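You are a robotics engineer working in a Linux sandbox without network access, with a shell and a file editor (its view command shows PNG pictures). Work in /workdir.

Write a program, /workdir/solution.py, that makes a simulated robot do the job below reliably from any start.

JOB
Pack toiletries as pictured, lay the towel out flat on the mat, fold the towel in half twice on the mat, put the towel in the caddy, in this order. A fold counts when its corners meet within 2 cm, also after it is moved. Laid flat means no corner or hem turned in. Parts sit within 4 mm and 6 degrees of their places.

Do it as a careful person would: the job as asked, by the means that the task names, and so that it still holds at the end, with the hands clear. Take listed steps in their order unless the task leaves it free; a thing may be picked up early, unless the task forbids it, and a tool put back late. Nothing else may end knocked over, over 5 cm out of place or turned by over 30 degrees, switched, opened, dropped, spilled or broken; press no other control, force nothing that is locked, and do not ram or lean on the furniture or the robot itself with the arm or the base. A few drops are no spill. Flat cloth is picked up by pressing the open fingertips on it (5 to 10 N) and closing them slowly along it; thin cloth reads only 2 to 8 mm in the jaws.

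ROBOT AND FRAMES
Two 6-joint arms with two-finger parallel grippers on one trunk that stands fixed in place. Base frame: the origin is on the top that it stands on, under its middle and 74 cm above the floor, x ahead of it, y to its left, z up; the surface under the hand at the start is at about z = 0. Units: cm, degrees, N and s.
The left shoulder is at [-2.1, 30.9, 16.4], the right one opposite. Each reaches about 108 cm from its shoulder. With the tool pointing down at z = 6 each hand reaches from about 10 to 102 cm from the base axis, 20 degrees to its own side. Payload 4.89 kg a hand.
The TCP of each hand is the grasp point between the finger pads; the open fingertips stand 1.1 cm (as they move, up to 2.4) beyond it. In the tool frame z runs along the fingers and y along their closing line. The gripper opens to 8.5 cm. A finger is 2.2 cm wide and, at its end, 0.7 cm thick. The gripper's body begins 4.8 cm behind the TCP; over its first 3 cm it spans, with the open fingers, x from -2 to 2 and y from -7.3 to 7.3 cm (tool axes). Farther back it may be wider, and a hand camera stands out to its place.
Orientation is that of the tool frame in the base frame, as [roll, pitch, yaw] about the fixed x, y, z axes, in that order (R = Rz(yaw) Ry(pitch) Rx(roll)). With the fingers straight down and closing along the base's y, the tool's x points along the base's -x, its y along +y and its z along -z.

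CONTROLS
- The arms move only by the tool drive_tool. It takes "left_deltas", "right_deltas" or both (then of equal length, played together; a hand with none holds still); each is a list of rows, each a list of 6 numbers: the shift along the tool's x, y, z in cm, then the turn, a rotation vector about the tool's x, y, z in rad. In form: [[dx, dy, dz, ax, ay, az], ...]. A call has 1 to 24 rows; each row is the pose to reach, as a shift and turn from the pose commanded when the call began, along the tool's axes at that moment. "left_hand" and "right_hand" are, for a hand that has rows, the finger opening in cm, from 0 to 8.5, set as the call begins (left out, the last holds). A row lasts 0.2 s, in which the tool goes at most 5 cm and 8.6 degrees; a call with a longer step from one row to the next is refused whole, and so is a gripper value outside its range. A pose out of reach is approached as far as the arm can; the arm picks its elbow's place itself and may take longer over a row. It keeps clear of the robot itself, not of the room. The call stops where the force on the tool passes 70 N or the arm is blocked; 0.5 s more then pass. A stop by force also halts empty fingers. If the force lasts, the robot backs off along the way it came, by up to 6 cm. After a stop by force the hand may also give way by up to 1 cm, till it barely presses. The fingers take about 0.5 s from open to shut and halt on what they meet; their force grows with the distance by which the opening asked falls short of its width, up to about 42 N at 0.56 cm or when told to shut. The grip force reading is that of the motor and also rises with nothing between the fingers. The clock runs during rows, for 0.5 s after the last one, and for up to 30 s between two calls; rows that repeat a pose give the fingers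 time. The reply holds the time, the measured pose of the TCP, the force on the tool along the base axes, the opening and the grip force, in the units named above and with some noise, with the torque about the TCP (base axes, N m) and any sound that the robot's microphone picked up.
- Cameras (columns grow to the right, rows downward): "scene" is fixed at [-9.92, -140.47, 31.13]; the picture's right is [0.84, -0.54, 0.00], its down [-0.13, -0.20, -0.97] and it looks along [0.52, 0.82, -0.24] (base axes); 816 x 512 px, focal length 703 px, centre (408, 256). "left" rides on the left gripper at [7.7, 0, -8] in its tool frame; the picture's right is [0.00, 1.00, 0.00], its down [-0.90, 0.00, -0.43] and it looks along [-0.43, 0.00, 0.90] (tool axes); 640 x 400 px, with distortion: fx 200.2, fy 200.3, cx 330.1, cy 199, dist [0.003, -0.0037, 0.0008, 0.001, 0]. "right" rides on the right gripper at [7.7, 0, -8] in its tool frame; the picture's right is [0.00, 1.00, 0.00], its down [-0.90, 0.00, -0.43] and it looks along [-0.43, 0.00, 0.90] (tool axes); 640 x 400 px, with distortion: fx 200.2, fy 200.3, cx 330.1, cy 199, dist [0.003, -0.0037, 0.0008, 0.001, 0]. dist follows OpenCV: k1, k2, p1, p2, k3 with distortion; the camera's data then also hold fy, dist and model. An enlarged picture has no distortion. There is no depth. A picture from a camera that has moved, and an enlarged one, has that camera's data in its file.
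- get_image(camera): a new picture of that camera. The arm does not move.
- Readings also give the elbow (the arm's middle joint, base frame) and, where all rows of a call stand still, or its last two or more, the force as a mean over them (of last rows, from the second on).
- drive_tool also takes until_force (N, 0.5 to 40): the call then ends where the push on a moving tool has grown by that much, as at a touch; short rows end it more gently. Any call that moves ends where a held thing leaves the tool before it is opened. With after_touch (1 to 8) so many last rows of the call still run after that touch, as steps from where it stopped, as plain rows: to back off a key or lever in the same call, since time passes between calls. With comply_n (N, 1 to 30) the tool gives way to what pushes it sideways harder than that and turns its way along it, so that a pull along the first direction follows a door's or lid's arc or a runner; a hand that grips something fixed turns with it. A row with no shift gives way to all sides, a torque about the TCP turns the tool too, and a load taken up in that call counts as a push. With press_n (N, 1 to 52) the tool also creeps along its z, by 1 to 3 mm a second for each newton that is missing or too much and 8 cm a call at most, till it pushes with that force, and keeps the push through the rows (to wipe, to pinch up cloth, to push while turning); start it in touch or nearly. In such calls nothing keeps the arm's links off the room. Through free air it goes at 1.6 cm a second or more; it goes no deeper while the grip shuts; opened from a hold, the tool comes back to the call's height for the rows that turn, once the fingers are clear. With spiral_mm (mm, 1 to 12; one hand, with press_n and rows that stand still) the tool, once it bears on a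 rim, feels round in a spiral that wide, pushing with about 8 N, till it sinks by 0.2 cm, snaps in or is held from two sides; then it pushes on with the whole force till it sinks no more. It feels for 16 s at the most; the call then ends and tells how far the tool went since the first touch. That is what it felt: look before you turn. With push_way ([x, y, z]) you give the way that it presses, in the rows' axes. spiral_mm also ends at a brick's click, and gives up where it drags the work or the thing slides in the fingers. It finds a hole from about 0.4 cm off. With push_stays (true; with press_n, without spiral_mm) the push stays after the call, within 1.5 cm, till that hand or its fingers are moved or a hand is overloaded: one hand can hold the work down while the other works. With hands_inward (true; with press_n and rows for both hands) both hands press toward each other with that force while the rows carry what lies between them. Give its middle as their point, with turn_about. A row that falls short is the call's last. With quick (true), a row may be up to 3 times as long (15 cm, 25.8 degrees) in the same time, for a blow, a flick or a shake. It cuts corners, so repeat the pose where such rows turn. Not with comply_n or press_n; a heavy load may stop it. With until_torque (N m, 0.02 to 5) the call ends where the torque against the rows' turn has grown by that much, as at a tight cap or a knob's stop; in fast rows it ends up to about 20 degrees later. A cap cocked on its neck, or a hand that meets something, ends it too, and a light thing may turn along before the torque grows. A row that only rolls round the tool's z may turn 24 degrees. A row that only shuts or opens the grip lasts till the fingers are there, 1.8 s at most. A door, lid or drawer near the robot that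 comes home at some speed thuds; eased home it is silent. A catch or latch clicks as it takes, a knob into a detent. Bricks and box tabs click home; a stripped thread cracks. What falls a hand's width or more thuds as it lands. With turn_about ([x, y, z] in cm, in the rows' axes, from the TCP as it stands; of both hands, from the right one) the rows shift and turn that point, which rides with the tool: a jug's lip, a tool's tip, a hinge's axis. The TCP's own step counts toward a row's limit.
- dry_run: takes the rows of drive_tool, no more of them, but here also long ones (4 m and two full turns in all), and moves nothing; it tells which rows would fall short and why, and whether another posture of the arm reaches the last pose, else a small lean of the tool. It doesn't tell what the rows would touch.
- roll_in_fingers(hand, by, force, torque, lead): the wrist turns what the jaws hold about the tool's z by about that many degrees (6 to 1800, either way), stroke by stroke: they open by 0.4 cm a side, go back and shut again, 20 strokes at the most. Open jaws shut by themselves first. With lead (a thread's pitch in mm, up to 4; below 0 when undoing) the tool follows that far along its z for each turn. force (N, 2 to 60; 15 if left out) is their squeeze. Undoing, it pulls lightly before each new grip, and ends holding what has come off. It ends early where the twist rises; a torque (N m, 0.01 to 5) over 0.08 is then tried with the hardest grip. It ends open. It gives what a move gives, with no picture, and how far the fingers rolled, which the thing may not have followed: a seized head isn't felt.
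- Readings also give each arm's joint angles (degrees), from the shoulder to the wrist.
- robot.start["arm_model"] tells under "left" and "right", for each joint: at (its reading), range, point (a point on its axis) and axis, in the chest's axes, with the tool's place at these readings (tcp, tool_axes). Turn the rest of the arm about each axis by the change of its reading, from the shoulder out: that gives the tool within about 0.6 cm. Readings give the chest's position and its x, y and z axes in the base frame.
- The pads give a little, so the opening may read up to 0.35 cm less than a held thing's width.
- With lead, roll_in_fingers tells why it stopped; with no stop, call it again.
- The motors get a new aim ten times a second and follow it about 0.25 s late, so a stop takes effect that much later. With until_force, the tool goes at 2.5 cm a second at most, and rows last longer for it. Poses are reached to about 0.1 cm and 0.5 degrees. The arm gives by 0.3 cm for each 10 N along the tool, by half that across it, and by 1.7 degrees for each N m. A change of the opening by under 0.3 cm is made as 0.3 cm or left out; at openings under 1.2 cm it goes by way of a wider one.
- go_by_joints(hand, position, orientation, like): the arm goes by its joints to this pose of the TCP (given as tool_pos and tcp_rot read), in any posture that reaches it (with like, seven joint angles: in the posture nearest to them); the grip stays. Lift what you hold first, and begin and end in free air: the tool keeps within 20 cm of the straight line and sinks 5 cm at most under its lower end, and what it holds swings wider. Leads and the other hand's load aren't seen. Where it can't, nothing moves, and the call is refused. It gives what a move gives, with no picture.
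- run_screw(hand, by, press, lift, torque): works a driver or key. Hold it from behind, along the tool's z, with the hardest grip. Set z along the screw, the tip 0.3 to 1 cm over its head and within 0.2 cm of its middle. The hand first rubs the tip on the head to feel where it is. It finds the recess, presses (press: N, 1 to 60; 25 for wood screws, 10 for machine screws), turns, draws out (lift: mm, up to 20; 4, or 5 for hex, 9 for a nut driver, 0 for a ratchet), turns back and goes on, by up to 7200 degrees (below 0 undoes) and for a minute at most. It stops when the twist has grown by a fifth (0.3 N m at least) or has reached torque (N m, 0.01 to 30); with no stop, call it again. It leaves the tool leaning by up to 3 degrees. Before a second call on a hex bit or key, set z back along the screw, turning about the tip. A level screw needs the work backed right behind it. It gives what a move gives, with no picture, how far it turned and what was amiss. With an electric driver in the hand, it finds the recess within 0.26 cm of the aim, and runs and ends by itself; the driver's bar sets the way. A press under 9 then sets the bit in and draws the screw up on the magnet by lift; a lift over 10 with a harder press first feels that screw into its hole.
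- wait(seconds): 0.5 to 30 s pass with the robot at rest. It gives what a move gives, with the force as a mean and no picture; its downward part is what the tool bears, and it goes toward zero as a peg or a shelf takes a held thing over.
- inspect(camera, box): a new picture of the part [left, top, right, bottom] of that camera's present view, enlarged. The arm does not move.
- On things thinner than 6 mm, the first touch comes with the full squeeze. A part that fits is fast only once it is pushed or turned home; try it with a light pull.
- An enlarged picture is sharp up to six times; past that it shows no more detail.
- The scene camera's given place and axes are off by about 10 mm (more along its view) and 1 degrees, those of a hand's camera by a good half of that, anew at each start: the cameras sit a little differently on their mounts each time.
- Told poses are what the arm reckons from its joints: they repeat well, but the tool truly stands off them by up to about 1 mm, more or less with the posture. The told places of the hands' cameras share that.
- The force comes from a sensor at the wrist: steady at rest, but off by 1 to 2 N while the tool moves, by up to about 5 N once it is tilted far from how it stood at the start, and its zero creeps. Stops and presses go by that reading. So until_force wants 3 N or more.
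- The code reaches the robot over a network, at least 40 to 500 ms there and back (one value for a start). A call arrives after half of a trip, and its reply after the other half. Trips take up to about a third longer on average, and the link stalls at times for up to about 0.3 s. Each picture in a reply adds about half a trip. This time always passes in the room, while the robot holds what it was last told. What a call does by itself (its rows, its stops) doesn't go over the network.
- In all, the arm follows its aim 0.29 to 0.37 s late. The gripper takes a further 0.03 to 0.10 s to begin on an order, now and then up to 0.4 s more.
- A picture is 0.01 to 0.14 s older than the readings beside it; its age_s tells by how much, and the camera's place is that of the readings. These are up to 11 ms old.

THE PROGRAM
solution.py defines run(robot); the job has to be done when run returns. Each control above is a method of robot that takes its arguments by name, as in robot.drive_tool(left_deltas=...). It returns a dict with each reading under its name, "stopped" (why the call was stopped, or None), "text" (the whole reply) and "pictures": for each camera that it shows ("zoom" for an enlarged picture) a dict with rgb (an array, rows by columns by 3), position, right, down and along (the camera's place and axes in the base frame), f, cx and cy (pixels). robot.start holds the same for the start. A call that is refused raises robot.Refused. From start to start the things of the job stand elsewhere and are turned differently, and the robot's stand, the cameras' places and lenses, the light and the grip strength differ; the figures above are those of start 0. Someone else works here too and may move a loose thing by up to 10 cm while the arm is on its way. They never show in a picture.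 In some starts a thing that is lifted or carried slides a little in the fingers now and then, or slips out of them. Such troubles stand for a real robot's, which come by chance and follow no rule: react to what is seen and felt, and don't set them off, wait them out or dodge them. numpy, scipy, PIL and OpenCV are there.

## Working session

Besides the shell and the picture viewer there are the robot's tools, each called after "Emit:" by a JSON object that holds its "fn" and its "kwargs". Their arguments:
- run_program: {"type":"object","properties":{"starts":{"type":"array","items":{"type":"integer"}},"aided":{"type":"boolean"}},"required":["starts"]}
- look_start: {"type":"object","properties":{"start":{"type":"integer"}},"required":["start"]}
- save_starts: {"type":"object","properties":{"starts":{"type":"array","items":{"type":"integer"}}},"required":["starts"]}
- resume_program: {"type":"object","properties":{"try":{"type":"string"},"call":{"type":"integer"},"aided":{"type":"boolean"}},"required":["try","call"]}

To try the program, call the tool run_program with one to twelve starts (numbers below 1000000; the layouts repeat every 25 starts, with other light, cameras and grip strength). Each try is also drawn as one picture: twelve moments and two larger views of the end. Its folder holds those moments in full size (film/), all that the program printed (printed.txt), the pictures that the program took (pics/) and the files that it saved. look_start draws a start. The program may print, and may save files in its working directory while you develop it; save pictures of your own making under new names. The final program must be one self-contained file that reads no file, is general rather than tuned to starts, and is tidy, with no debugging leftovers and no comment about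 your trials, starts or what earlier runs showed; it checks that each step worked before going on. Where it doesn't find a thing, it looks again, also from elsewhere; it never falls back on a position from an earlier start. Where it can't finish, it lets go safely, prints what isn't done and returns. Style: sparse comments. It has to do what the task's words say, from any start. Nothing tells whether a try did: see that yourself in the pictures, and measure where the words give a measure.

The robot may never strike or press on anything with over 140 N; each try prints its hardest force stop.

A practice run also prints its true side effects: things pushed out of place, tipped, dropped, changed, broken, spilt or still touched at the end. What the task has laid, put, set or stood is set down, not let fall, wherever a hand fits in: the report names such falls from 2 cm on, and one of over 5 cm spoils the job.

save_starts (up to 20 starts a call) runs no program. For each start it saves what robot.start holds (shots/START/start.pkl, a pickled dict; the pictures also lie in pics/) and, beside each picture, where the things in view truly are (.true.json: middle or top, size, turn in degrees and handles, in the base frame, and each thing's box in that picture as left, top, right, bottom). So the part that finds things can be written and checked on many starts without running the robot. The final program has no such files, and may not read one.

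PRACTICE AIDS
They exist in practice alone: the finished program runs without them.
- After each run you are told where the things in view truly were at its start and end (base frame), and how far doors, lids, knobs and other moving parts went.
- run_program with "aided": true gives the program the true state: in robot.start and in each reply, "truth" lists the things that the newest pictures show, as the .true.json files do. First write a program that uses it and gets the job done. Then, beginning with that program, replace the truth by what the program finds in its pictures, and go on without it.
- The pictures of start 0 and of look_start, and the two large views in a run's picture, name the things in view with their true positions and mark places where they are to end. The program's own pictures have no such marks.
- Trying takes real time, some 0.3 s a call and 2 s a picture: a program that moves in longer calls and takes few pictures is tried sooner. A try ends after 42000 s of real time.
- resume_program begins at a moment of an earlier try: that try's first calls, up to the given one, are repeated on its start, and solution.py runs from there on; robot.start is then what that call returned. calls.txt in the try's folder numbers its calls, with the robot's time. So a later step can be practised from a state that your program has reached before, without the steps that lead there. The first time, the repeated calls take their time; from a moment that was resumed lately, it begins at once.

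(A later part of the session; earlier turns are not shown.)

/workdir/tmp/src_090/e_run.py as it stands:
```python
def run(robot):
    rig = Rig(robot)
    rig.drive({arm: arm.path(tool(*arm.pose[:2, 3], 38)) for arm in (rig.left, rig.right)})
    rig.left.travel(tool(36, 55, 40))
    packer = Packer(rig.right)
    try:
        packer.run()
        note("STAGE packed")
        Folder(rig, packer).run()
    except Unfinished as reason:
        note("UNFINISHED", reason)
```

```bash
cd /workdir && cat src/a_core.py src/e_run.py src/z_dev.py build.sh; wc -l src/*
```

```text
"""Packs the toiletries, lays the towel on the mat, folds it twice and puts it in the caddy.

Lengths are in cm and angles in degrees. A pose is a 4 x 4 matrix in the base frame.
"""
from dataclasses import dataclass

import cv2
import numpy as np
from numpy.linalg import inv, norm
from scipy.ndimage import gaussian_filter1d, map_coordinates
from scipy.spatial import ConvexHull
from scipy.spatial.transform import Rotation


class Unfinished(Exception):
    """A step of the job can't be brought to its end."""


class Setback(Exception):
    """One attempt at a step went wrong; the step may be tried again."""


def expect(condition):
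    if not condition:
        raise Setback


# ---------------------------------------------------------------- geometry

DOWN = np.diag([-1.0, 1.0, -1.0, 1.0])
CAMERA_OFFSET = 7.7


def frame(x=0.0, y=0.0, z=0.0, yaw=0.0, pitch=0.0, roll=0.0):
    pose = np.eye(4)
    pose[:3, :3] = Rotation.from_euler("xyz", [roll, pitch, yaw], degrees=True).as_matrix()
    pose[:3, 3] = x, y, z
    return pose


def tool(x, y, z, yaw=0.0):
    """Fingers down; at yaw 0 they close along y and the camera is on the robot's side."""
    return frame(x, y, z, yaw) @ DOWN


def spot(pose):
    return pose[:3, 3].copy()


def bearing(vector):
    return np.degrees(np.arctan2(vector[1], vector[0]))


def heading(pose):
    return wrap(bearing(pose[:, 1]) - 90)


def wrap(angle, period=360):
    return (angle + period / 2) % period - period / 2


def unit(vector):
    return np.asarray(vector) / (norm(vector, axis=-1, keepdims=True) + 1e-12)


def shifted(pose, x=0.0, y=0.0, z=0.0):
    return frame(x, y, z) @ pose


def at_height(pose, z):
    return shifted(pose, z=z - pose[2, 3])


def turned(pose, turn):
    """The pose turned in its place by a rotation vector in base axes."""
    pose = pose.copy()
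    pose[:3, :3] = Rotation.from_rotvec(turn, degrees=True).as_matrix() @ pose[:3, :3]
    return pose


def offset(values):
    return turned(frame(*values[:3]), values[3:6])


def turn_between(a, b):
    return Rotation.from_matrix(b[:3, :3] @ a[:3, :3].T).as_rotvec(degrees=True)


def nearest_turn(pose, yaw):
    """Of a pose and its half turn, the one that heads nearer to this yaw."""
    return pose if abs(wrap(heading(pose) - yaw)) <= 90 else pose @ frame(yaw=180)


def tilt(pose):
    return np.degrees(np.arccos(np.clip(pose[2, 2], -1, 1)))


def apart(a, b):
    return norm(spot(a) - spot(b))


def apply(pose, points):
    return np.asarray(points) @ pose[:3, :3].T + pose[:3, 3]


def line(a, b, step=4.0):
    shift, turn = spot(b) - spot(a), turn_between(a, b)
    rows = int(max(norm(shift) / step, norm(turn) / 7.5)) + 1
    return [turned(shifted(a, *shift * k), turn * k) for k in np.arange(1, rows + 1) / rows]


def block(length, width, bottom, top, corner=0.0, edge=0.0):
    """Points that span a box with rounded upright corners and rounded level edges."""
    points = []
    for lean in np.radians([0, 30, 60, 90] if edge else [0]):
        radius, inset = corner - edge * (1 - np.cos(lean)), edge * (1 - np.sin(lean))
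        for angle in np.radians(np.arange(0, 91, 15) if corner else [0]):
            x = length / 2 - corner + radius * np.cos(angle)
            y = width / 2 - corner + radius * np.sin(angle)
            points += [(i * x, j * y, z) for i in (-1, 1) for j in (-1, 1)
                       for z in (bottom + inset, top - inset)]
    return np.array(points)


def tip_reach(opening):
    """How far the fingertips stand beyond the TCP."""
    return 2.4 - 0.018 * opening ** 2


def hand_shape(opening):
    """Convex pieces of the gripper in the tool frame."""
    tip, inner = tip_reach(opening), opening / 2
    pad = [(x, y, z) for x in (-1.1, 1.1)
           for y, z in ((inner, tip), (inner + 0.7, tip), (inner, tip - 3.8), (inner + 2, tip - 3.8))]
    link = [(x, y, z) for x in (-1.9, 1.9)
            for y, z in ((inner + 0.3, tip - 3.8), (inner + 3, tip - 4.5), (inner + 3, -7.5), (0, -7))]
    palm = block(7.5, 7.5, -15, -6.5, 3.7)
    return [np.array(piece) * (1, side, 1) for piece in (pad, link) for side in (-1, 1)] + [
        np.vstack([palm, block(4, 6, -5, -4.8)])]


# ---------------------------------------------------------------- motion

class Rig:
    """The robot, its two arms and their latest readings."""

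    def __init__(self, robot):
        self.robot = robot
        self.readings = dict(robot.start)
        self.left, self.right = Arm(self, "left", 1), Arm(self, "right", -1)
        self.clicks = 0

    def drive(self, paths, opening=None, **options):
        """Plays each arm's list of poses, all together; tells whether they ran to their end."""
        rows = max(map(len, paths.values()))
        paths = {arm: [arm.pose] + path + path[-1:] * (rows - len(path)) for arm, path in paths.items()}
        for first in range(0, rows, 24):
            call = dict(options)
            for arm, path in paths.items():
                steps = inv(path[first]) @ np.array(path[first + 1:first + 25])
                turns = Rotation.from_matrix(steps[:, :3, :3]).as_rotvec()
                call[f"{arm.name}_deltas"] = np.hstack([steps[:, :3, 3], turns]).round(5).tolist()
                if opening is not None and first == 0:
                    call[f"{arm.name}_hand"] = float(opening)
            self.readings = self.robot.drive_tool(**call)
            self.clicks += "snap" in str(self.readings.get("heard"))
            if self.readings["stopped"] or "out of reach" in self.readings["text"]:
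                return False
        return True


class Arm:
    NEAREST = 26.0

    def __init__(self, rig, name, side):
        self.rig, self.name, self.side = rig, name, side
        self.foot = np.array([6.0, 42.0 * side])
        self.mount, self.cast = np.eye(4), None

    def reading(self, key):
        return self.rig.readings[f"{self.name}_{key}"]

    @property
    def pose(self):
        return frame(*self.reading("tool_pos"), *self.reading("tcp_rot")[::-1])

    @property
    def opening(self):
        return self.reading("opening")

    def path(self, *poses, step=4.0):
        ends = [self.pose, *poses]
        return [pose for a, b in zip(ends, poses) for pose in line(a, b, step)]

    def move(self, *poses, step=4.0, **options):
        return self.rig.drive({self: self.path(*poses, poses[-1], step=step)}, **options)

    def stay(self, rows=1, **options):
        return self.rig.drive({self: [self.pose] * rows}, **options)

    def rise(self, by, **options):
        """Backs off upward. After a press the aim lies deeper than the hand, so this comes first."""
        return self.move(shifted(self.pose, z=by), **options)

    def route(self, goal, height):
        """A path up to a free height, around the arm's own foot and down to the goal."""
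        start = self.pose
        ends = [at_height(pose, max(height, pose[2, 3])) for pose in (start, goal)]
        keep = min(29, *(norm(pose[:2, 3] - self.foot) for pose in ends))
        middle = []
        for pose in line(*ends, 3.8):
            outward = pose[:2, 3] - self.foot
            middle.append(shifted(pose, *unit(outward) * max(0, keep - norm(outward))))
        return self.path(ends[0], *middle, goal, step=4.6) + [goal]

    def travel(self, goal, height=14.5, **options):
        if not any(self.rig.drive({self: self.route(goal, level)}, **options) for level in (height, height + 6)):
            raise Unfinished(f"the {self.name} arm was stopped on its way")

    def is_holding(self):
        return self.opening > 0.25 and self.reading("grip_force") > 8

    def put_down(self):
        self.move(at_height(self.pose, 0), step=0.4, until_force=4)
        self.stay(opening=min(8.5, self.opening + 1.6))

    def within_reach(self, pose):
        """Close to its own foot the arm gets down only with the wrist leaning outward."""
        outward = pose[:2, 3] - self.foot
        lean = np.clip(3 * (self.NEAREST - norm(outward)), 0, 30)
        return turned(pose, lean * unit([-outward[1], outward[0], 0]))

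    def look(self, at=None):
        """A picture of the hand's camera: its whole view, or the part around a point."""
        box = [0, 0, 640, 400]
        if at is not None:
            x, y, z = apply(inv(self.pose @ frame(CAMERA_OFFSET, 0, -8, pitch=-25.6)), at)
            left = int(np.clip(110 + 200 * y / z, 0, 200))
            top = int(np.clip(62 - 200 * x / z, 0, 125))
            box = [left, top, left + 440, top + 275]
        return View(self, self.rig.robot.inspect(camera=self.name, box=box)["pictures"]["zoom"])


# ---------------------------------------------------------------- the job

def withdraw(arm):
    """Sets down what the hand may still hold and takes the hand clear."""
    if arm.is_holding():
        arm.put_down()
    arm.rise(max(1, 28 - arm.pose[2, 3]), step=2)


def run(robot):
    rig = Rig(robot)
    packer = Packer(rig.right)
    to_do = "packing the toiletries; laying out, folding and stowing the towel"
    try:
        rig.drive({arm: arm.path(tool(*arm.pose[:2, 3], 38)) for arm in (rig.left, rig.right)})
        rig.left.travel(tool(36, 55, 40))
        packer.run()
        note("STAGE packed")
        to_do = "laying out, folding and stowing the towel"
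        Folder(rig, packer).run()
        to_do = "packing the toiletries"
        packer.check()
    except (Unfinished, robot.Refused) as reason:
        note("UNFINISHED", reason)
        print(f"Not done: {to_do} ({reason}).")
    for arm in (rig.right, rig.left):
        withdraw(arm)


# ================================================================ dev harness
import pickle, sys, traceback
np.set_printoptions(precision=2, suppress=True, linewidth=250)
_log = open('log.txt', 'w')
def _fmt(a):
    if isinstance(a, np.ndarray) and a.shape == (4, 4): return f'{np.r_[spot(a), heading(a)]}'
    if isinstance(a, (float, np.floating)): return f'{a:.2f}'
    return str(a).replace('\n', '')
def note(*a): print('  #', *map(_fmt, a), file=_log, flush=True)
def where(): return [f'{f.name}:{f.line[:50]}' for f in traceback.extract_tb(sys.exc_info()[2]) if f.name != 'expect'][-1]
_WATCH = ('caddy', 'soap dish', 'pink soap', 'soap dish lid', 'travel shampoo', 'shampoo cap', 'towel', 'white toiletry tray', 'caddy leaflet', 'mosquito trap', 'emergency lantern', 'charging chart')
class _Spy:
    def __init__(s, robot): s._r = robot; s.start = robot.start; s.Refused = robot.Refused; s.n = 0; s.T = {}; s.truth = robot.start.get('truth'); s.all = {}
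    def __getattr__(s, name):
        f = getattr(s._r, name)
        def call(**kw):
            rep = f(**kw); s.n += 1; s.last = rep
            who = [fr.name for fr in traceback.extract_stack()[:-1] if fr.name not in ('drive', 'move', 'stay', 'travel', '_look', 'look', '<listcomp>', '<dictcomp>')][-1]
            if name == 'drive_tool':
                for h in ('left', 'right'):
                    if h + '_deltas' in kw:
                        o = {k: round(v, 1) for k, v in kw.items() if isinstance(v, (int, float))}
                        snd = [l for l in rep['text'].split('\n') if not l.startswith(('left_', 'right_', 'time_s', 'chest', 'stopped in', 'left joints', 'right joints', 'truth', 'head pan', 'stops so far'))]
                        print(f"{s.n} {who} {h[0]} t={rep['time_s']} p={rep[h+'_tool_pos']} r={rep[h+'_tcp_rot']} F={rep[h+'_contact_force']} o={rep[h+'_opening']} g={rep[h+'_grip_force']} {o or ''} {'STOP ' + rep['stopped'].replace('the force on the tool changed by as much as was asked; the', 'touch' + ' ' * 200)[11:150].strip() if rep['stopped'] else ''} {snd or ''}", file=_log, flush=True)
            if rep.get('truth'):
                s.truth = rep['truth']
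                for t in s.truth:
                    if t['name'] in _WATCH and 'centre' in t:
                        s.all[t['name']] = t
                        v = np.r_[t['centre'], t['yaw'] / 10, t['tilt'] / 10] if 'yaw' in t else np.r_[np.ravel(t['own_corners']), t['top_z']] / 3
                        if t['name'] not in s.T or abs(v - s.T[t['name']]).max() > .05:
                            s.T[t['name']] = v
                            print('      =', t['name'], *((t['centre'], t['yaw'], t['tilt']) if 'yaw' in t else (t['own_corners'], t['top_z'], t['lies_open'])), file=_log, flush=True)
            s.who = who
            return rep
        return call
_plain_look = Arm.look
def _look(self, *a, **k):
    v = _plain_look(self, *a, **k); s = self.rig.robot
    name = f'w{s.n:03d}_{s.who}_{self.name[0]}'
    print(name, file=_log, flush=True)
    pickle.dump(dict(pic=s.last['pictures']['zoom'], truth=list(s.all.values()), mount=self.mount, st={k: x for k, x in self.rig.readings.items() if k not in ('pictures', 'truth')}), open(name + '.pkl', 'wb'))
    return v
Arm.look = _look
_plain_run = run
def run(robot):
    global SPY
    SPY = _Spy(robot)
    try: (globals().get('dev_run') or _plain_run)(SPY)
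    except Exception:
        print(traceback.format_exc(), file=_log, flush=True); raise
def REL(tag, F):
    if 'towel' not in SPY.all: return ''
    c = np.array(SPY.all['towel']['own_corners']); e = apply(inv(F), c)
    print('  # REL', tag, ''.join('(%.1f %.1f)' % tuple(v) for v in (e - e[1])[[0, 2, 3], :2]), '=%.1f' % max(norm((a - b)[:2]) for a in c for b in c), 'c1', e[1].round(1), 'z0', c[0, 2], 'top', SPY.all['towel']['top_z'], file=_log, flush=True); return ''
_fails = [0]
def FAIL(): _fails[0] -= 1; return _fails[0] >= 0
#!/bin/bash
# build.sh [extra.py]: dev build;  build.sh final: without notes and harness
cd /workdir
if [ "$1" = final ]; then cat src/[a-e]_*.py | grep -v '^ *note(' > solution.py; else cat src/[a-e]_*.py src/z_dev.py $1 > solution.py; fi
python3 -m py_compile solution.py; python3 -m pyflakes solution.py 2>/dev/null
  243 src/a_core.py
  237 src/b_vision.py
  351 src/c_pack.py
  426 src/d_towel.py
   27 src/e_run.py
   59 src/z_dev.py
 1343 total
```

```bash
cd /workdir && cat src/b_vision.py src/c_pack.py
```

```text
# ---------------------------------------------------------------- things and how they are seen

@dataclass(frozen=True)
class Colour:
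    """A sector of the plane of log(R/G) and log(B/G), and the channel mix that shows its edges."""
    hue: float
    spread: float
    least: float
    mix: tuple


BLUE = Colour(146, 17, 0.28, (-1, 0, 1))
GREEN = Colour(-146, 22, 0.17, (-0.6, 1, -0.4))
PINK = Colour(24, 22, 0.1, (0.55, -1, 0.45))
PURPLE = Colour(76, 30, 0.25, (0.5, -1, 0.5))
YELLOW = Colour(-82, 14, 0.5, (0.3, 0.7, -1))
TEAL = Colour(174, 11, 0.45, (-1, 1, 0))
WOOD = Colour(-58, 16, 0.19, (1, 0, -1))
GREY = Colour(115, 40, 0.0, (-1, 0, 1))
OVEREXPOSED = np.log(252)


@dataclass(eq=False)
class Thing:
    """A rigid thing as convex pieces; its origin is under its middle, x along its length."""
    name: str
    colour: Colour
    shape: list

    @property
    def size(self):
        return np.vstack(self.shape).max(0) * (2, 2, 1)


@dataclass(eq=False)
class Part(Thing):
    """The fingertips take it grip_height above its foot; its seat is given in the caddy's frame."""
    grip_width: float
    grip_height: float
    seat: tuple
    clicks: bool = False


CADDY = Thing("caddy", BLUE, [np.vstack([block(35, 19, 3.1, 3.1, 1.2), block(34.7, 18.7, 0.3, 0.3, 1.2)])])
MAT = Thing("mat", GREY, [block(40, 55, 0.2, 0.2, 1.5)])
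DISH = Part("soap dish", GREEN, [block(8.6, 5.8, 0.75, 1.05), block(7.8, 5, 0.3, 1.65, 0.5)],
            5.2, 1.25, (12.72, 3.85, 0.4))
SOAP = Part("soap", PINK, [block(6.95, 4.15, 0.1, 2.4, 0.74, 0.74)], 4.2, 1.4, (12.72, 3.85, 0.8))
LID = Part("dish lid", GREEN, [block(8.62, 5.82, 0.1, 1.95)], 5.9, 0.85, (12.72, 3.85, 1.55), clicks=True)
BOTTLE = Part("shampoo", PURPLE, [block(4.34, 2.73, 0, 8.1, 0.57, 0.57), block(1.6, 1.6, 8, 9.1, 0.8)],
              2.8, 6.2, (12.7, -5.74, 0.4))
CAP = Part("shampoo cap", YELLOW, [block(2.54, 2.54, 0, 1.58, 1.27)], 2.6, 0.4, (12.7, -5.74, 8.8), clicks=True)
PARTS = (DISH, SOAP, LID, BOTTLE, CAP)
LEAFLET_X = 55.0

# How far a fit may stray from its guess: shifts and turns along the thing's own axes.
ON_LEVEL = (5, 5, 0, 0, 0, 30)
UPRIGHT = (5, 5, 1, 0, 0, 30)
ANYHOW = (2, 2, 2, 15, 15, 30)
SLID_DOWN = (0.02, 0.05, 1, 0, 0, 0)


def colour_cast(log):
    """The tint that a camera gives to the white things in its picture."""
    tint = log - log[..., 1:2]
    pale = (norm(tint, axis=2) < 0.25) & (log.max(2) < OVEREXPOSED)
    return np.median(tint[pale & (log[..., 1] > np.percentile(log[pale, 1], 97) - 0.3)], axis=0)


class View:
    """One picture of a hand's camera."""

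    def __init__(self, arm, picture):
        self.arm, self.rgb = arm, picture["rgb"].astype(np.float32)
        self.focal, self.centre = picture["f"], np.array([picture["cx"], picture["cy"]]) - 0.5
        self.told = frame(*picture["position"])
        self.told[:3, :3] = np.transpose([picture["right"], picture["down"], picture["along"]])
        self.log = np.log(cv2.GaussianBlur(self.rgb, (0, 0), 0.8) + 6)
        if arm.cast is None:
            arm.cast = colour_cast(self.log)
        self.log -= np.where(self.log > OVEREXPOSED, np.minimum(arm.cast, 0), arm.cast)
        red, blue = self.log[..., 0] - self.log[..., 1], self.log[..., 2] - self.log[..., 1]
        self.hue, self.saturation = np.degrees(np.arctan2(blue, red)), np.hypot(red, blue)
        self.neutral = (self.saturation < 0.3) & (red - blue < 0.19)
        self.hand = self.silhouette(hand_shape(arm.opening), arm.pose)
        self.masks = {}

    @property
    def camera(self):
        return self.told @ self.arm.mount

    def project(self, points):
        points = apply(inv(self.camera), points)
        return self.centre + self.focal * points[..., :2] / np.maximum(points[..., 2:], 0.5)

    def ground(self, pixels, z):
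        """Where the rays through these pixels meet the level z."""
        camera = self.camera
        rays = (np.asarray(pixels) - self.centre) / self.focal @ camera[:3, :2].T + camera[:3, 2]
        return spot(camera) + rays * (z - camera[2, 3]) / np.minimum(rays[..., 2:], -0.05)

    def sample(self, image, points):
        pixels = self.project(points)
        return map_coordinates(image, [pixels[..., 1], pixels[..., 0]], order=1, mode="nearest")

    def silhouette(self, shape, pose):
        mask = np.zeros(self.hue.shape, np.uint8)
        for piece in shape:
            pixels = self.project(apply(pose, piece)).round().astype(np.int32)
            cv2.fillPoly(mask, [cv2.convexHull(pixels)], 1)
        return mask

    def mask(self, colour):
        if colour not in self.masks:
            mask = (abs(wrap(self.hue - colour.hue)) < colour.spread) & (self.saturation > colour.least)
            if colour is GREY:
                table = np.median(np.append(self.log[self.mask(WOOD) > 0, 0], 5))
                mask = self.neutral & (self.log[..., 0] < table - 0.35)
            mask &= (self.log.max(2) > 3.7) & (self.hand == 0)
            self.masks[colour] = cv2.morphologyEx(mask.astype(np.uint8), cv2.MORPH_OPEN, np.ones((3, 3)))
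        return self.masks[colour]

    def covering(self, thing):
        """Where other things may be in front of this one."""
        if thing is MAT:
            return cv2.morphologyEx(1 - (self.mask(GREY) | self.mask(WOOD)), cv2.MORPH_OPEN, np.ones((9, 9)))
        return np.max([self.mask(colour) for colour in {GREEN, PURPLE, YELLOW, TEAL} - {thing.colour}], 0)

    def blobs(self, colour):
        """Contour and area of each patch of a colour; the bottle's is closed over its label."""
        mask = self.mask(colour)
        if colour is PURPLE:
            _, labels = cv2.connectedComponents(mask)
            before_leaflet = self.ground(np.argwhere(mask)[:, ::-1], 0)[:, 0] < LEAFLET_X
            mask = mask & np.isin(labels, labels[mask > 0][before_leaflet])
            mask = cv2.morphologyEx(mask, cv2.MORPH_CLOSE, np.ones((35, 35)))
        contours, _ = cv2.findContours(mask, cv2.RETR_EXTERNAL, cv2.CHAIN_APPROX_NONE)
        return [(contour[:, 0], cv2.drawContours(np.zeros_like(self.hand), [contour], 0, 1, -1))
                for contour in contours if len(contour) > 20]

    def sighting(self, thing, pose):
        """What the picture shows of a thing that stands about at this pose."""
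        expected = self.silhouette(thing.shape, pose)
        return Sighting(self, thing, [(contour, area) for contour, area in self.blobs(thing.colour)
                                      if (area & expected).sum() > 0.25 * area.sum()])

    def candidates(self, thing):
        """A rough pose and a sighting for each patch on the table that has the thing's colour and size."""
        found = []
        for blob in self.blobs(thing.colour):
            points = self.ground(blob[0], min(thing.size[2], 3))[:, :2].astype(np.float32)
            (x, y), sides, yaw = cv2.minAreaRect(points)
            if 5 < x < LEAFLET_X and 0.4 * thing.size.min() < min(sides) and \
                    0.5 * thing.size[0] < max(sides) < 1.3 * norm(thing.size) + thing.size[2]:
                found.append((frame(x, y, 0, yaw + 90 * np.argmax(sides)), Sighting(self, thing, [blob])))
        return found


class Sighting:
    """The area and the free outline of one thing in one picture."""

    def __init__(self, view, thing, blobs):
        self.view, self.thing = view, thing
        self.area = sum((area for _, area in blobs), np.zeros_like(view.hand))
        self.hidden = view.hand | view.covering(thing)
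        doubtful = cv2.dilate(self.hidden, np.ones((13, 13)), borderValue=1) | (1 - view.mask(thing.colour))
        channel = cv2.GaussianBlur(view.rgb @ np.float32(thing.colour.mix), (0, 0), 1)
        outline = [sharpened(contour, channel)[doubtful[contour[:, 1], contour[:, 0]] == 0]
                   for contour, _ in blobs]
        outline = np.vstack([np.zeros((0, 2)), *outline])
        self.outline = outline[::1 + len(outline) // 200]

    def gaps(self, pose):
        """Distances in pixels from the outline seen to that of the thing at this pose."""
        hulls = [ConvexHull(self.view.project(apply(pose, piece))).equations for piece in self.thing.shape]
        return np.min([(self.outline @ hull[:, :2].T + hull[:, 2]).max(1) for hull in hulls], 0)

    def misfit(self, pose):
        return np.mean([*np.minimum(abs(self.gaps(pose)), 5), 5])

    def agreement(self, pose):
        expected, shown = self.view.silhouette(self.thing.shape, pose), self.hidden == 0
        return (expected & self.area)[shown].sum() / ((expected | self.area)[shown].sum() + 10)


def sharpened(contour, channel):
    """Moves each point of a contour across it to where the channel falls most steeply."""
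    points = gaussian_filter1d(contour.astype(float), 1, axis=0, mode="wrap")
    outward = unit(gaussian_filter1d(points, 2.5, axis=0, order=1, mode="wrap")[:, ::-1] * (-1, 1))
    steps = np.arange(-4, 4.1, 0.25)
    probes = points[:, None] + steps[:, None] * outward[:, None]
    profiles = map_coordinates(channel, [probes[..., 1], probes[..., 0]], order=1, mode="nearest")
    fall = -gaussian_filter1d(profiles, 2, axis=1, order=1, mode="nearest")
    weights = np.maximum(fall - 0.6 * fall.max(1, keepdims=True), 0) + 1e-9
    return points + outward * (weights @ steps / weights.sum(1))[:, None]


def solve(gaps, freedom):
    """The values, each within about its freedom, that close the gaps; stray gaps count little."""
    spread = np.diag(freedom)[np.flatnonzero(freedom)]
    shares = np.zeros(len(spread))
    for scale in (16, 8, 8, 4, 4, 2, 2, 1, 0.6, 0.6):
        now = gaps(shares @ spread)
        slopes = np.array([(gaps(shares @ spread + 1e-3 * step) - now) / 1e-3 for step in spread])
        weighted = slopes / (4 + 4 * (now / scale) ** 2)
        change = np.linalg.solve(weighted @ slopes.T + np.eye(len(spread)), weighted @ now + shares)
        shares -= change / max(1, abs(change).max())
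    return shares @ spread


def fit(sightings, guess, freedom):
    def gaps(values):
        return np.concatenate([sighting.gaps(guess @ offset(values)) for sighting in sightings])

    return guess @ offset(solve(gaps, freedom))


def calibrate(arm, views, poses):
    """Finds how the camera sits on the hand from several views of the same things.

    Returns the things' poses and the gap, in pixels, that is left in the worst view.
    """
    sightings = [view.sighting(thing, pose) for view in views for thing, pose in poses.items()]
    sightings = [s for s in sightings if len(s.outline) > 20]
    found = {}

    def gaps(values):
        arm.mount = offset(values)
        for k, thing in enumerate(poses, 1):
            found[thing] = poses[thing] @ offset(values[6 * k:])
        return np.concatenate([[0], *(s.gaps(found[s.thing]) for s in sightings)])

    gaps(solve(gaps, (0.7,) * 6 + ON_LEVEL * len(poses)))
    left = [[abs(s.gaps(found[s.thing])) for s in sightings if s.view is view] for view in views]
    return found, max(np.median(np.concatenate(each or [[np.inf]])) for each in left)


# ---------------------------------------------------------------- packing

def upper_frame(part, pose):
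    """A frame in the part's middle, z along its most upright axis and y across a width that the
    jaws can take, and the part's size along that frame's axes."""
    up = np.argmax(abs(pose[2, :3]))
    across = next(axis for axis in (1, 0, 2) if axis != up and part.size[axis] < 7.5)
    y, z = pose[:3, across], pose[:3, up] * np.sign(pose[2, up])
    middle = pose @ frame(z=part.size[2] / 2)
    middle[:3, :3] = np.transpose([np.cross(y, z), y, z])
    return nearest_turn(middle, -45), part.size[[3 - up - across, across, up]]


def is_hollow(view, part, pose):
    """Tells an open side, with its shaded inner walls, from a plain top."""
    middle, size = upper_frame(part, pose)
    steps = np.linspace(-1, 1, 24) * (0.32 if part is CAP else 0.43)
    grid = np.stack(np.meshgrid(steps, steps, [0.5]), -1)[:, :, 0] * size
    shade = view.sample(view.log[..., 1], apply(middle, grid))
    note("hollow", part.name, 100 * np.percentile(abs(shade - cv2.GaussianBlur(shade, (0, 0), 2)), 60))
    return np.percentile(abs(shade - cv2.GaussianBlur(shade, (0, 0), 2)), 60) > 0.025


def by_label(views, pose):
    """The bottle's pose, turned so that its label is on its -y side."""
    side, view = max(((apply(inv(pose), spot(view.camera))[1], view) for view in views), key=lambda s: abs(s[0]))
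    face = [(x, 1.4 * np.sign(side), z) for x in (-1, 0, 1) for z in (3.2, 4, 4.8)]
    labelled = view.sample(view.mask(PURPLE), apply(pose, face)).mean() < 0.5
    return pose if labelled == (side < 0) else pose @ frame(yaw=180)


def posture(part, sightings, rough):
    """The pose that explains the sightings best: upright, else leaning or lying."""
    def misfit(pose):
        return np.mean([s.misfit(pose) + 3 * max(0, 0.9 - s.agreement(pose)) for s in sightings])

    upright = min((fit(sightings, rough @ frame(z=0.4, yaw=yaw), UPRIGHT) for yaw in (0, 90)), key=misfit)
    note("upright", part.name, upright, misfit(upright))
    if misfit(upright) < 0.8:
        return upright
    guesses = [rough @ frame(0, 0, 2, yaw, *lean) @ frame(z=-part.size[2] / 2)
               for yaw in (0, 90, 180, 270) for lean in ((0, 0), (35, 0), (0, 35), (90, 0), (0, 90))]
    other = min((fit(sightings, guess, ANYHOW) for guess in guesses), key=misfit)
    note("other", other, tilt(other), misfit(other))
    if misfit(other) > 0.75 * misfit(upright) or abs(wrap(tilt(other), 180)) < {BOTTLE: 15, CAP: 45}.get(part, 4):
        return upright
    if part is CAP:
        half = frame(z=part.size[2] / 2)
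        return frame(*spot(other @ half), bearing(other[:, 2]), 90) @ inv(half)
    return other


class Packer:
    """Puts the five parts into the caddy with one hand, in the leaflet's order."""

    LOOK_HEIGHT = 14.5
    CARRY_HEIGHT = 4.6

    def __init__(self, arm):
        self.arm = arm
        self.caddy = None
        self.poses = {}
        self.handled = set()

    def run(self):
        self.find_caddy()
        for part in PARTS:
            for _ in range(16):
                try:
                    self.pack(part)
                    break
                except Setback:
                    note("SETBACK", where())
                    self.back_off()
            else:
                raise Unfinished(f"the {part.name} would not go into its place")

    def pack(self, part):
        sightings = self.find(part)
        if tilt(self.poses[part]) > 1 or self.is_cramped(part):
            self.resettle(part)
            raise Setback
        self.place(part, self.pick(part, sightings))
        expect(self.is_seated(part, self.look_down_on(spot(self.seat(part)))))

    def check(self):
        """The lid and the cap, on top of the rest, show whether all is still in place."""
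        for part in (LID, CAP):
            if not self.is_seated(part, self.look_down_on(spot(self.seat(part)))):
                raise Unfinished(f"the {part.name} has left its place")

    def back_off(self):
        if self.arm.is_holding():
            self.arm.put_down()
        self.arm.rise(max(1, self.LOOK_HEIGHT - self.arm.pose[2, 3]), step=2)

    def seat(self, part):
        return self.caddy @ frame(*part.seat, -90)

    # finding

    def find_caddy(self):
        """Finds the caddy, calibrates the hand's camera on it and notes where the parts stand."""
        arm = self.arm
        for y in (-45, -80, -15) * 2:
            arm.travel(tool(34, y, 40), 38)
            for guess, sighting in arm.look().candidates(CADDY):
                guess = fit([sighting], guess, ON_LEVEL)
                if sighting.agreement(guess) < 0.7:
                    continue
                x, y, _ = spot(guess)
                views = []
                for pose in (tool(39, y + 12, 24), tool(40, y + 10, 22, -160), tool(x + 11, y, 14.5, -90)):
                    arm.travel(pose, 22)
                    views.append(arm.look(apply(pose, (8, 0, 20))))
                    guess = fit([views[-1].sighting(CADDY, guess)], guess, ON_LEVEL)
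                found, gap = calibrate(arm, views, {CADDY: guess})
                note("calibrated", gap, found[CADDY])
                if gap < 0.6:
                    self.caddy = min((found[CADDY], found[CADDY] @ frame(yaw=180)), key=lambda pose: views[0].sample(
                        views[0].log[..., 2], apply(pose, [BOTTLE.seat]))[0])
                    for view in views[:2]:
                        self.notice(view, PARTS)
                    return
                arm.mount = np.eye(4)
        raise Unfinished("the caddy was not found")

    def follow_caddy(self, view):
        """Tells how far the caddy has moved since it was last seen."""
        before = self.caddy
        for _ in range(2):
            self.caddy = fit([view.sighting(CADDY, self.caddy)], self.caddy, ON_LEVEL)
        return norm(apply(before, DISH.seat) - apply(self.caddy, DISH.seat))

    def notice(self, view, parts):
        """Keeps the places of those parts that the picture shows standing upright."""
        for part in parts:
            for rough, sighting in view.candidates(part):
                pose = max((fit([sighting], rough @ frame(z=0.4, yaw=yaw), ON_LEVEL) for yaw in (0, 90)),
                           key=sighting.agreement)
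                if sighting.agreement(pose) > 0.75 and self.may_be(part, view, pose):
                    self.poses[part] = pose

    def may_be(self, part, view, pose):
        """The dish and its lid have one colour and size; once handled, either may have turned over."""
        if part.colour is not GREEN:
            return True
        if part not in self.handled:
            return is_hollow(view, part, pose) == (part is DISH)
        twin = self.poses.get(LID if part is DISH else DISH)
        return twin is None or apart(twin, pose) > 1 or is_hollow(view, part, pose) == (part is DISH)

    def look_down_on(self, point, aside=(0, 2)):
        x, y = np.clip(point[0] + aside[0], 31, 50), point[1] + aside[1] - CAMERA_OFFSET
        self.arm.travel(tool(x, y, self.LOOK_HEIGHT, -90))
        return self.arm.look(point)

    def whereabouts(self, part):
        """Where the part was last seen, then where its colour shows from elsewhere."""
        if part in self.poses:
            yield self.poses[part]
        y = self.caddy[1, 3]
        for lookout in (tool(38, y + 6, 26, -90), tool(40, y + 18, 28), tool(39, y, 30), tool(39, y + 38, 30),
                        tool(34, y + 14, 30, -150)):
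            self.arm.travel(lookout, opening=8.5)
            view = self.arm.look(apply(lookout, (8, 0, 20)))
            self.follow_caddy(view)
            yield from (rough for rough, _ in view.candidates(part))

    def find(self, part):
        """Measures the part's pose from two sides and returns the sightings."""
        for place in self.whereabouts(part):
            above = self.look_down_on(spot(place))
            for rough, first in sorted(above.candidates(part), key=lambda found: apart(found[0], place)):
                aside = self.look_down_on(spot(rough), (-7 if rough[0, 3] > 38 else 7, 9))
                for _, second in sorted(aside.candidates(part), key=lambda found: apart(found[0], rough))[:1]:
                    pose = posture(part, [first, second], rough)
                    if min(first.agreement(pose), second.agreement(pose)) < 0.6 or not self.may_be(part, above, pose):
                        continue
                    if part is BOTTLE:
                        pose = by_label([above, aside], pose)
                    elif abs(tilt(pose) - 90) > 40:
                        right_side_up = part is SOAP or is_hollow(above, part, pose) == (part is DISH)
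                        pose = pose if right_side_up == (tilt(pose) < 90) else pose @ frame(z=part.size[2], roll=180)
                    if PARTS.index(part) < PARTS.index(BOTTLE):
                        self.notice(aside, [BOTTLE])
                    self.poses[part] = pose
                    return [first, second]
        raise Unfinished(f"the {part.name} was not found")

    def is_seated(self, part, view):
        self.follow_caddy(view)
        seat = self.seat(part)
        seen = view.sighting(part, seat)
        pose = fit([seen], seat, ON_LEVEL)
        note("seated", part.name, spot(pose) - spot(seat), turn_between(seat, pose), seen.agreement(pose), seen.misfit(pose), self.caddy)
        return apart(pose, seat) < 0.4 and seen.agreement(pose) > 0.8 and \
            (part is CAP or norm(turn_between(seat, pose)) < 5)

    # handling

    def grasp(self, part):
        pose = nearest_turn(self.poses[part], -45)
        x, y, z = spot(pose)
        tips = tool(x, y, z + part.grip_height, -90 if part is CAP else heading(pose))
        return self.arm.within_reach(tips) @ frame(z=-tip_reach(part.grip_width))

    def is_cramped(self, part):
        """The dish's low rim gives no hold to a leaning hand."""
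        return part is DISH and tilt(self.grasp(part) @ DOWN) > 2 and not self.is_in_bay(self.poses[part])

    def pick(self, part, sightings):
        """Takes hold of an upright part after a last close look; returns its pose in the tool frame."""
        arm = self.arm
        rise = part.size[2] - part.grip_height + 1.5
        hover = shifted(self.grasp(part), z=rise)
        arm.travel(at_height(hover, self.LOOK_HEIGHT), opening=part.grip_width + 1.6)
        expect(arm.move(hover, until_force=8))
        sightings = [*sightings, arm.look(spot(self.poses[part])).sighting(part, self.poses[part])]
        pose = fit(sightings, self.poses[part], UPRIGHT)
        note("close", pose, np.array([(s.misfit(pose), s.agreement(pose)) for s in sightings]))
        expect(apart(pose, self.poses[part]) < 0.5 and sightings[-1].agreement(pose) > 0.75)
        self.poses[part] = pose
        grasp = self.grasp(part)
        self.grip(part, part.grip_width, shifted(grasp, z=rise - 0.7), grasp)
        x, _, z = apply(inv(arm.pose), spot(pose))
        squared = nearest_turn(frame(*apply(arm.pose, (x, 0, z)), heading(arm.pose)),
                               heading(pose if part is BOTTLE else arm.pose))
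        return inv(arm.pose) @ squared

    def grip(self, part, width, *way):
        arm = self.arm
        self.handled.add(part)
        if not arm.move(*way, until_force=6) and apart(arm.pose, way[-1]) > 0.5:
            self.make_room(part)
            raise Setback
        if not arm.stay(2, opening=width - 0.7) or abs(arm.opening - width) > 0.5:
            arm.stay(opening=min(8.5, width + 2.5))
            raise Setback

    def make_room(self, part):
        """A finger has landed on something: slides the part away from that side by its top."""
        arm = self.arm
        arm.stay(4, press_n=6)
        moment, across = arm.reading("moment"), arm.pose[:2, 1]
        away = across * np.sign(across @ (moment[1], -moment[0]))
        note("blocked", moment, away)
        arm.rise(4, step=1)
        middle, size = upper_frame(part, self.poses[part])
        if size[2] < 5:
            top = arm.within_reach(tool(*apply(middle, (0, 0, size[2] / 2)), heading(arm.pose)))
            top = top @ frame(z=-tip_reach(0))
            arm.move(shifted(top, z=3), opening=0, until_force=6)
            arm.move(shifted(top, z=-2), step=0.4, until_force=4)
            arm.move(shifted(arm.pose, *2.5 * away), step=0.4, press_n=3)

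    def carry(self, part, held, goal, height):
        """Carries the part low over the table, on the robot's side of the standing bottle."""
        arm = self.arm
        start = arm.pose @ held
        stops = [at_height(start, max(height, start[2, 3] + 1.5)), at_height(goal, height)]
        if BOTTLE in self.poses and BOTTLE not in self.handled and not self.is_in_bay(start):
            lane = self.poses[BOTTLE][0, 3] - 9.5
            stops[1:1] = [shifted(pose, x=min(0, lane - pose[0, 3])) for pose in stops]
        stops.append(at_height(goal, max(height, goal[2, 3])))
        stops[1:] = map(arm.within_reach, stops[1:])
        arrived = arm.move(*(pose @ inv(held) for pose in stops), step=1.6)
        self.poses[part] = at_height(arm.pose @ held, 0.4)
        expect(arrived)

    def is_in_bay(self, pose):
        x, y, _ = apply(inv(self.caddy), spot(pose))
        return -17 < x < 7.5 and abs(y) < 9

    def resettle(self, part):
        """Lays a leaning or lying part in the empty towel bay; from there, turns it up by a quarter."""
        arm, pose = self.arm, self.poses[part]
        middle, size = upper_frame(part, pose)
        goal = self.caddy @ frame(0.5, 3, 0.4 + size[2] / 2, -90)
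        lean, height = 0, size[2] / 2 + (2 if self.is_in_bay(middle) and tilt(middle) < 8 else self.CARRY_HEIGHT)
        if part is CAP and tilt(pose) > 135:
            middle = frame(*spot(middle), -90)
        elif tilt(middle) < 12:
            middle = frame(*spot(middle), heading(middle))
        if part is BOTTLE and middle[:3, 0] @ pose[:3, 2] < -0.7:
            goal = goal @ frame(3, yaw=150)
        elif tilt(pose) > 60 and apart(middle, goal) < 2 and norm(turn_between(middle, goal)) < 20:
            goal = self.caddy @ frame(0.5, -5, 0.4 + size[0] / 2, -90, -90)
            lean, height = 52, norm(size[::2]) / 2 + 1.5
        depth = min(size[2] / 2 - (1.3 if lean else 0.6), 2)
        grasp = middle @ DOWN @ frame(0.3 * bool(lean), 0, depth, pitch=lean)
        grasp = (grasp if lean else arm.within_reach(grasp)) @ frame(z=-tip_reach(size[1]))
        note("resettle", part.name, middle, size, lean, goal)
        arm.travel(at_height(grasp, self.LOOK_HEIGHT), opening=min(8.5, size[1] + 2))
        self.grip(part, size[1], shifted(grasp, z=3), grasp)
        self.carry(part, inv(arm.pose) @ middle, goal, height)
        arm.put_down()
        arm.move(arm.pose @ frame(z=-5), step=1)

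    def place(self, part, held):
        arm, clicks = self.arm, self.arm.rig.clicks
        above = max(self.CARRY_HEIGHT, part.seat[2] + 2.2) - part.seat[2]
        for _ in range(4):
            self.carry(part, held, self.caddy @ frame(2.7, 2, self.CARRY_HEIGHT, -90), self.CARRY_HEIGHT)
            view = arm.look()
            if self.follow_caddy(view) < 1:
                break
        goal = self.seat(part) @ inv(self.slid(view, part, held))
        note("slid", spot(self.slid(view, part, held)) - spot(held), self.caddy)
        expect(arm.move(at_height(arm.pose, goal[2, 3] + above), shifted(goal, z=above), step=1.6))
        arm.move(shifted(goal, z=-0.3), step=0.3, until_force=5)
        for way in ({}, {}, {"spiral_mm": 3}):
            expect(arm.reading("grip_force") > 8)
            arm.stay(6, press_n=12, **way)
            note("press", spot(arm.pose) - spot(goal))
            if arm.rig.clicks > clicks or arm.pose[2, 3] < goal[2, 3] + 0.3 or \
                    (arm.pose @ self.slid(arm.look(), part, held))[2, 3] < part.seat[2] + 0.25:
                break
        else:
            expect(arm.rise(2.5, step=0.5))
            expect(arm.move(arm.within_reach(shifted(self.poses[part], z=above)) @ inv(held), step=1.6))
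            raise Setback
        self.poses[part] = self.seat(part)
        arm.stay(opening=part.grip_width + 0.8)
        arm.rise(part.size[2] - part.grip_height + 2.5, step=2)
        if part.clicks and arm.rig.clicks == clicks:
            self.press_home(part)

    def slid(self, view, part, held):
        """The part's pose in the tool frame, as far as it has slid down between the fingers."""
        pose = self.arm.pose @ held
        sunk = pose[2, 3] - fit([view.sighting(part, pose)], pose, SLID_DOWN)[2, 3]
        return held @ frame(z=-sunk) if sunk > 0.25 else held

    def press_home(self, part):
        arm, clicks = self.arm, self.arm.rig.clicks
        top = self.seat(part) @ frame(z=part.size[2] + tip_reach(0)) @ DOWN
        arm.stay(opening=0)
        arm.move(shifted(top, z=0.8), shifted(top, z=-0.5), step=0.3, until_force=5)
        note("top", spot(arm.pose) - spot(top))
        expect(abs(arm.pose[2, 3] - top[2, 3] - 0.2) < 0.5)
        for force in (20, 35, 52, 52):
            arm.stay(4, press_n=force)
            note("push", spot(arm.pose) - spot(top))
            if arm.rig.clicks > clicks:
                break
        home = arm.rig.clicks > clicks or arm.pose[2, 3] < top[2, 3] + 0.15
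        arm.rise(4, step=2)
        expect(home)
```

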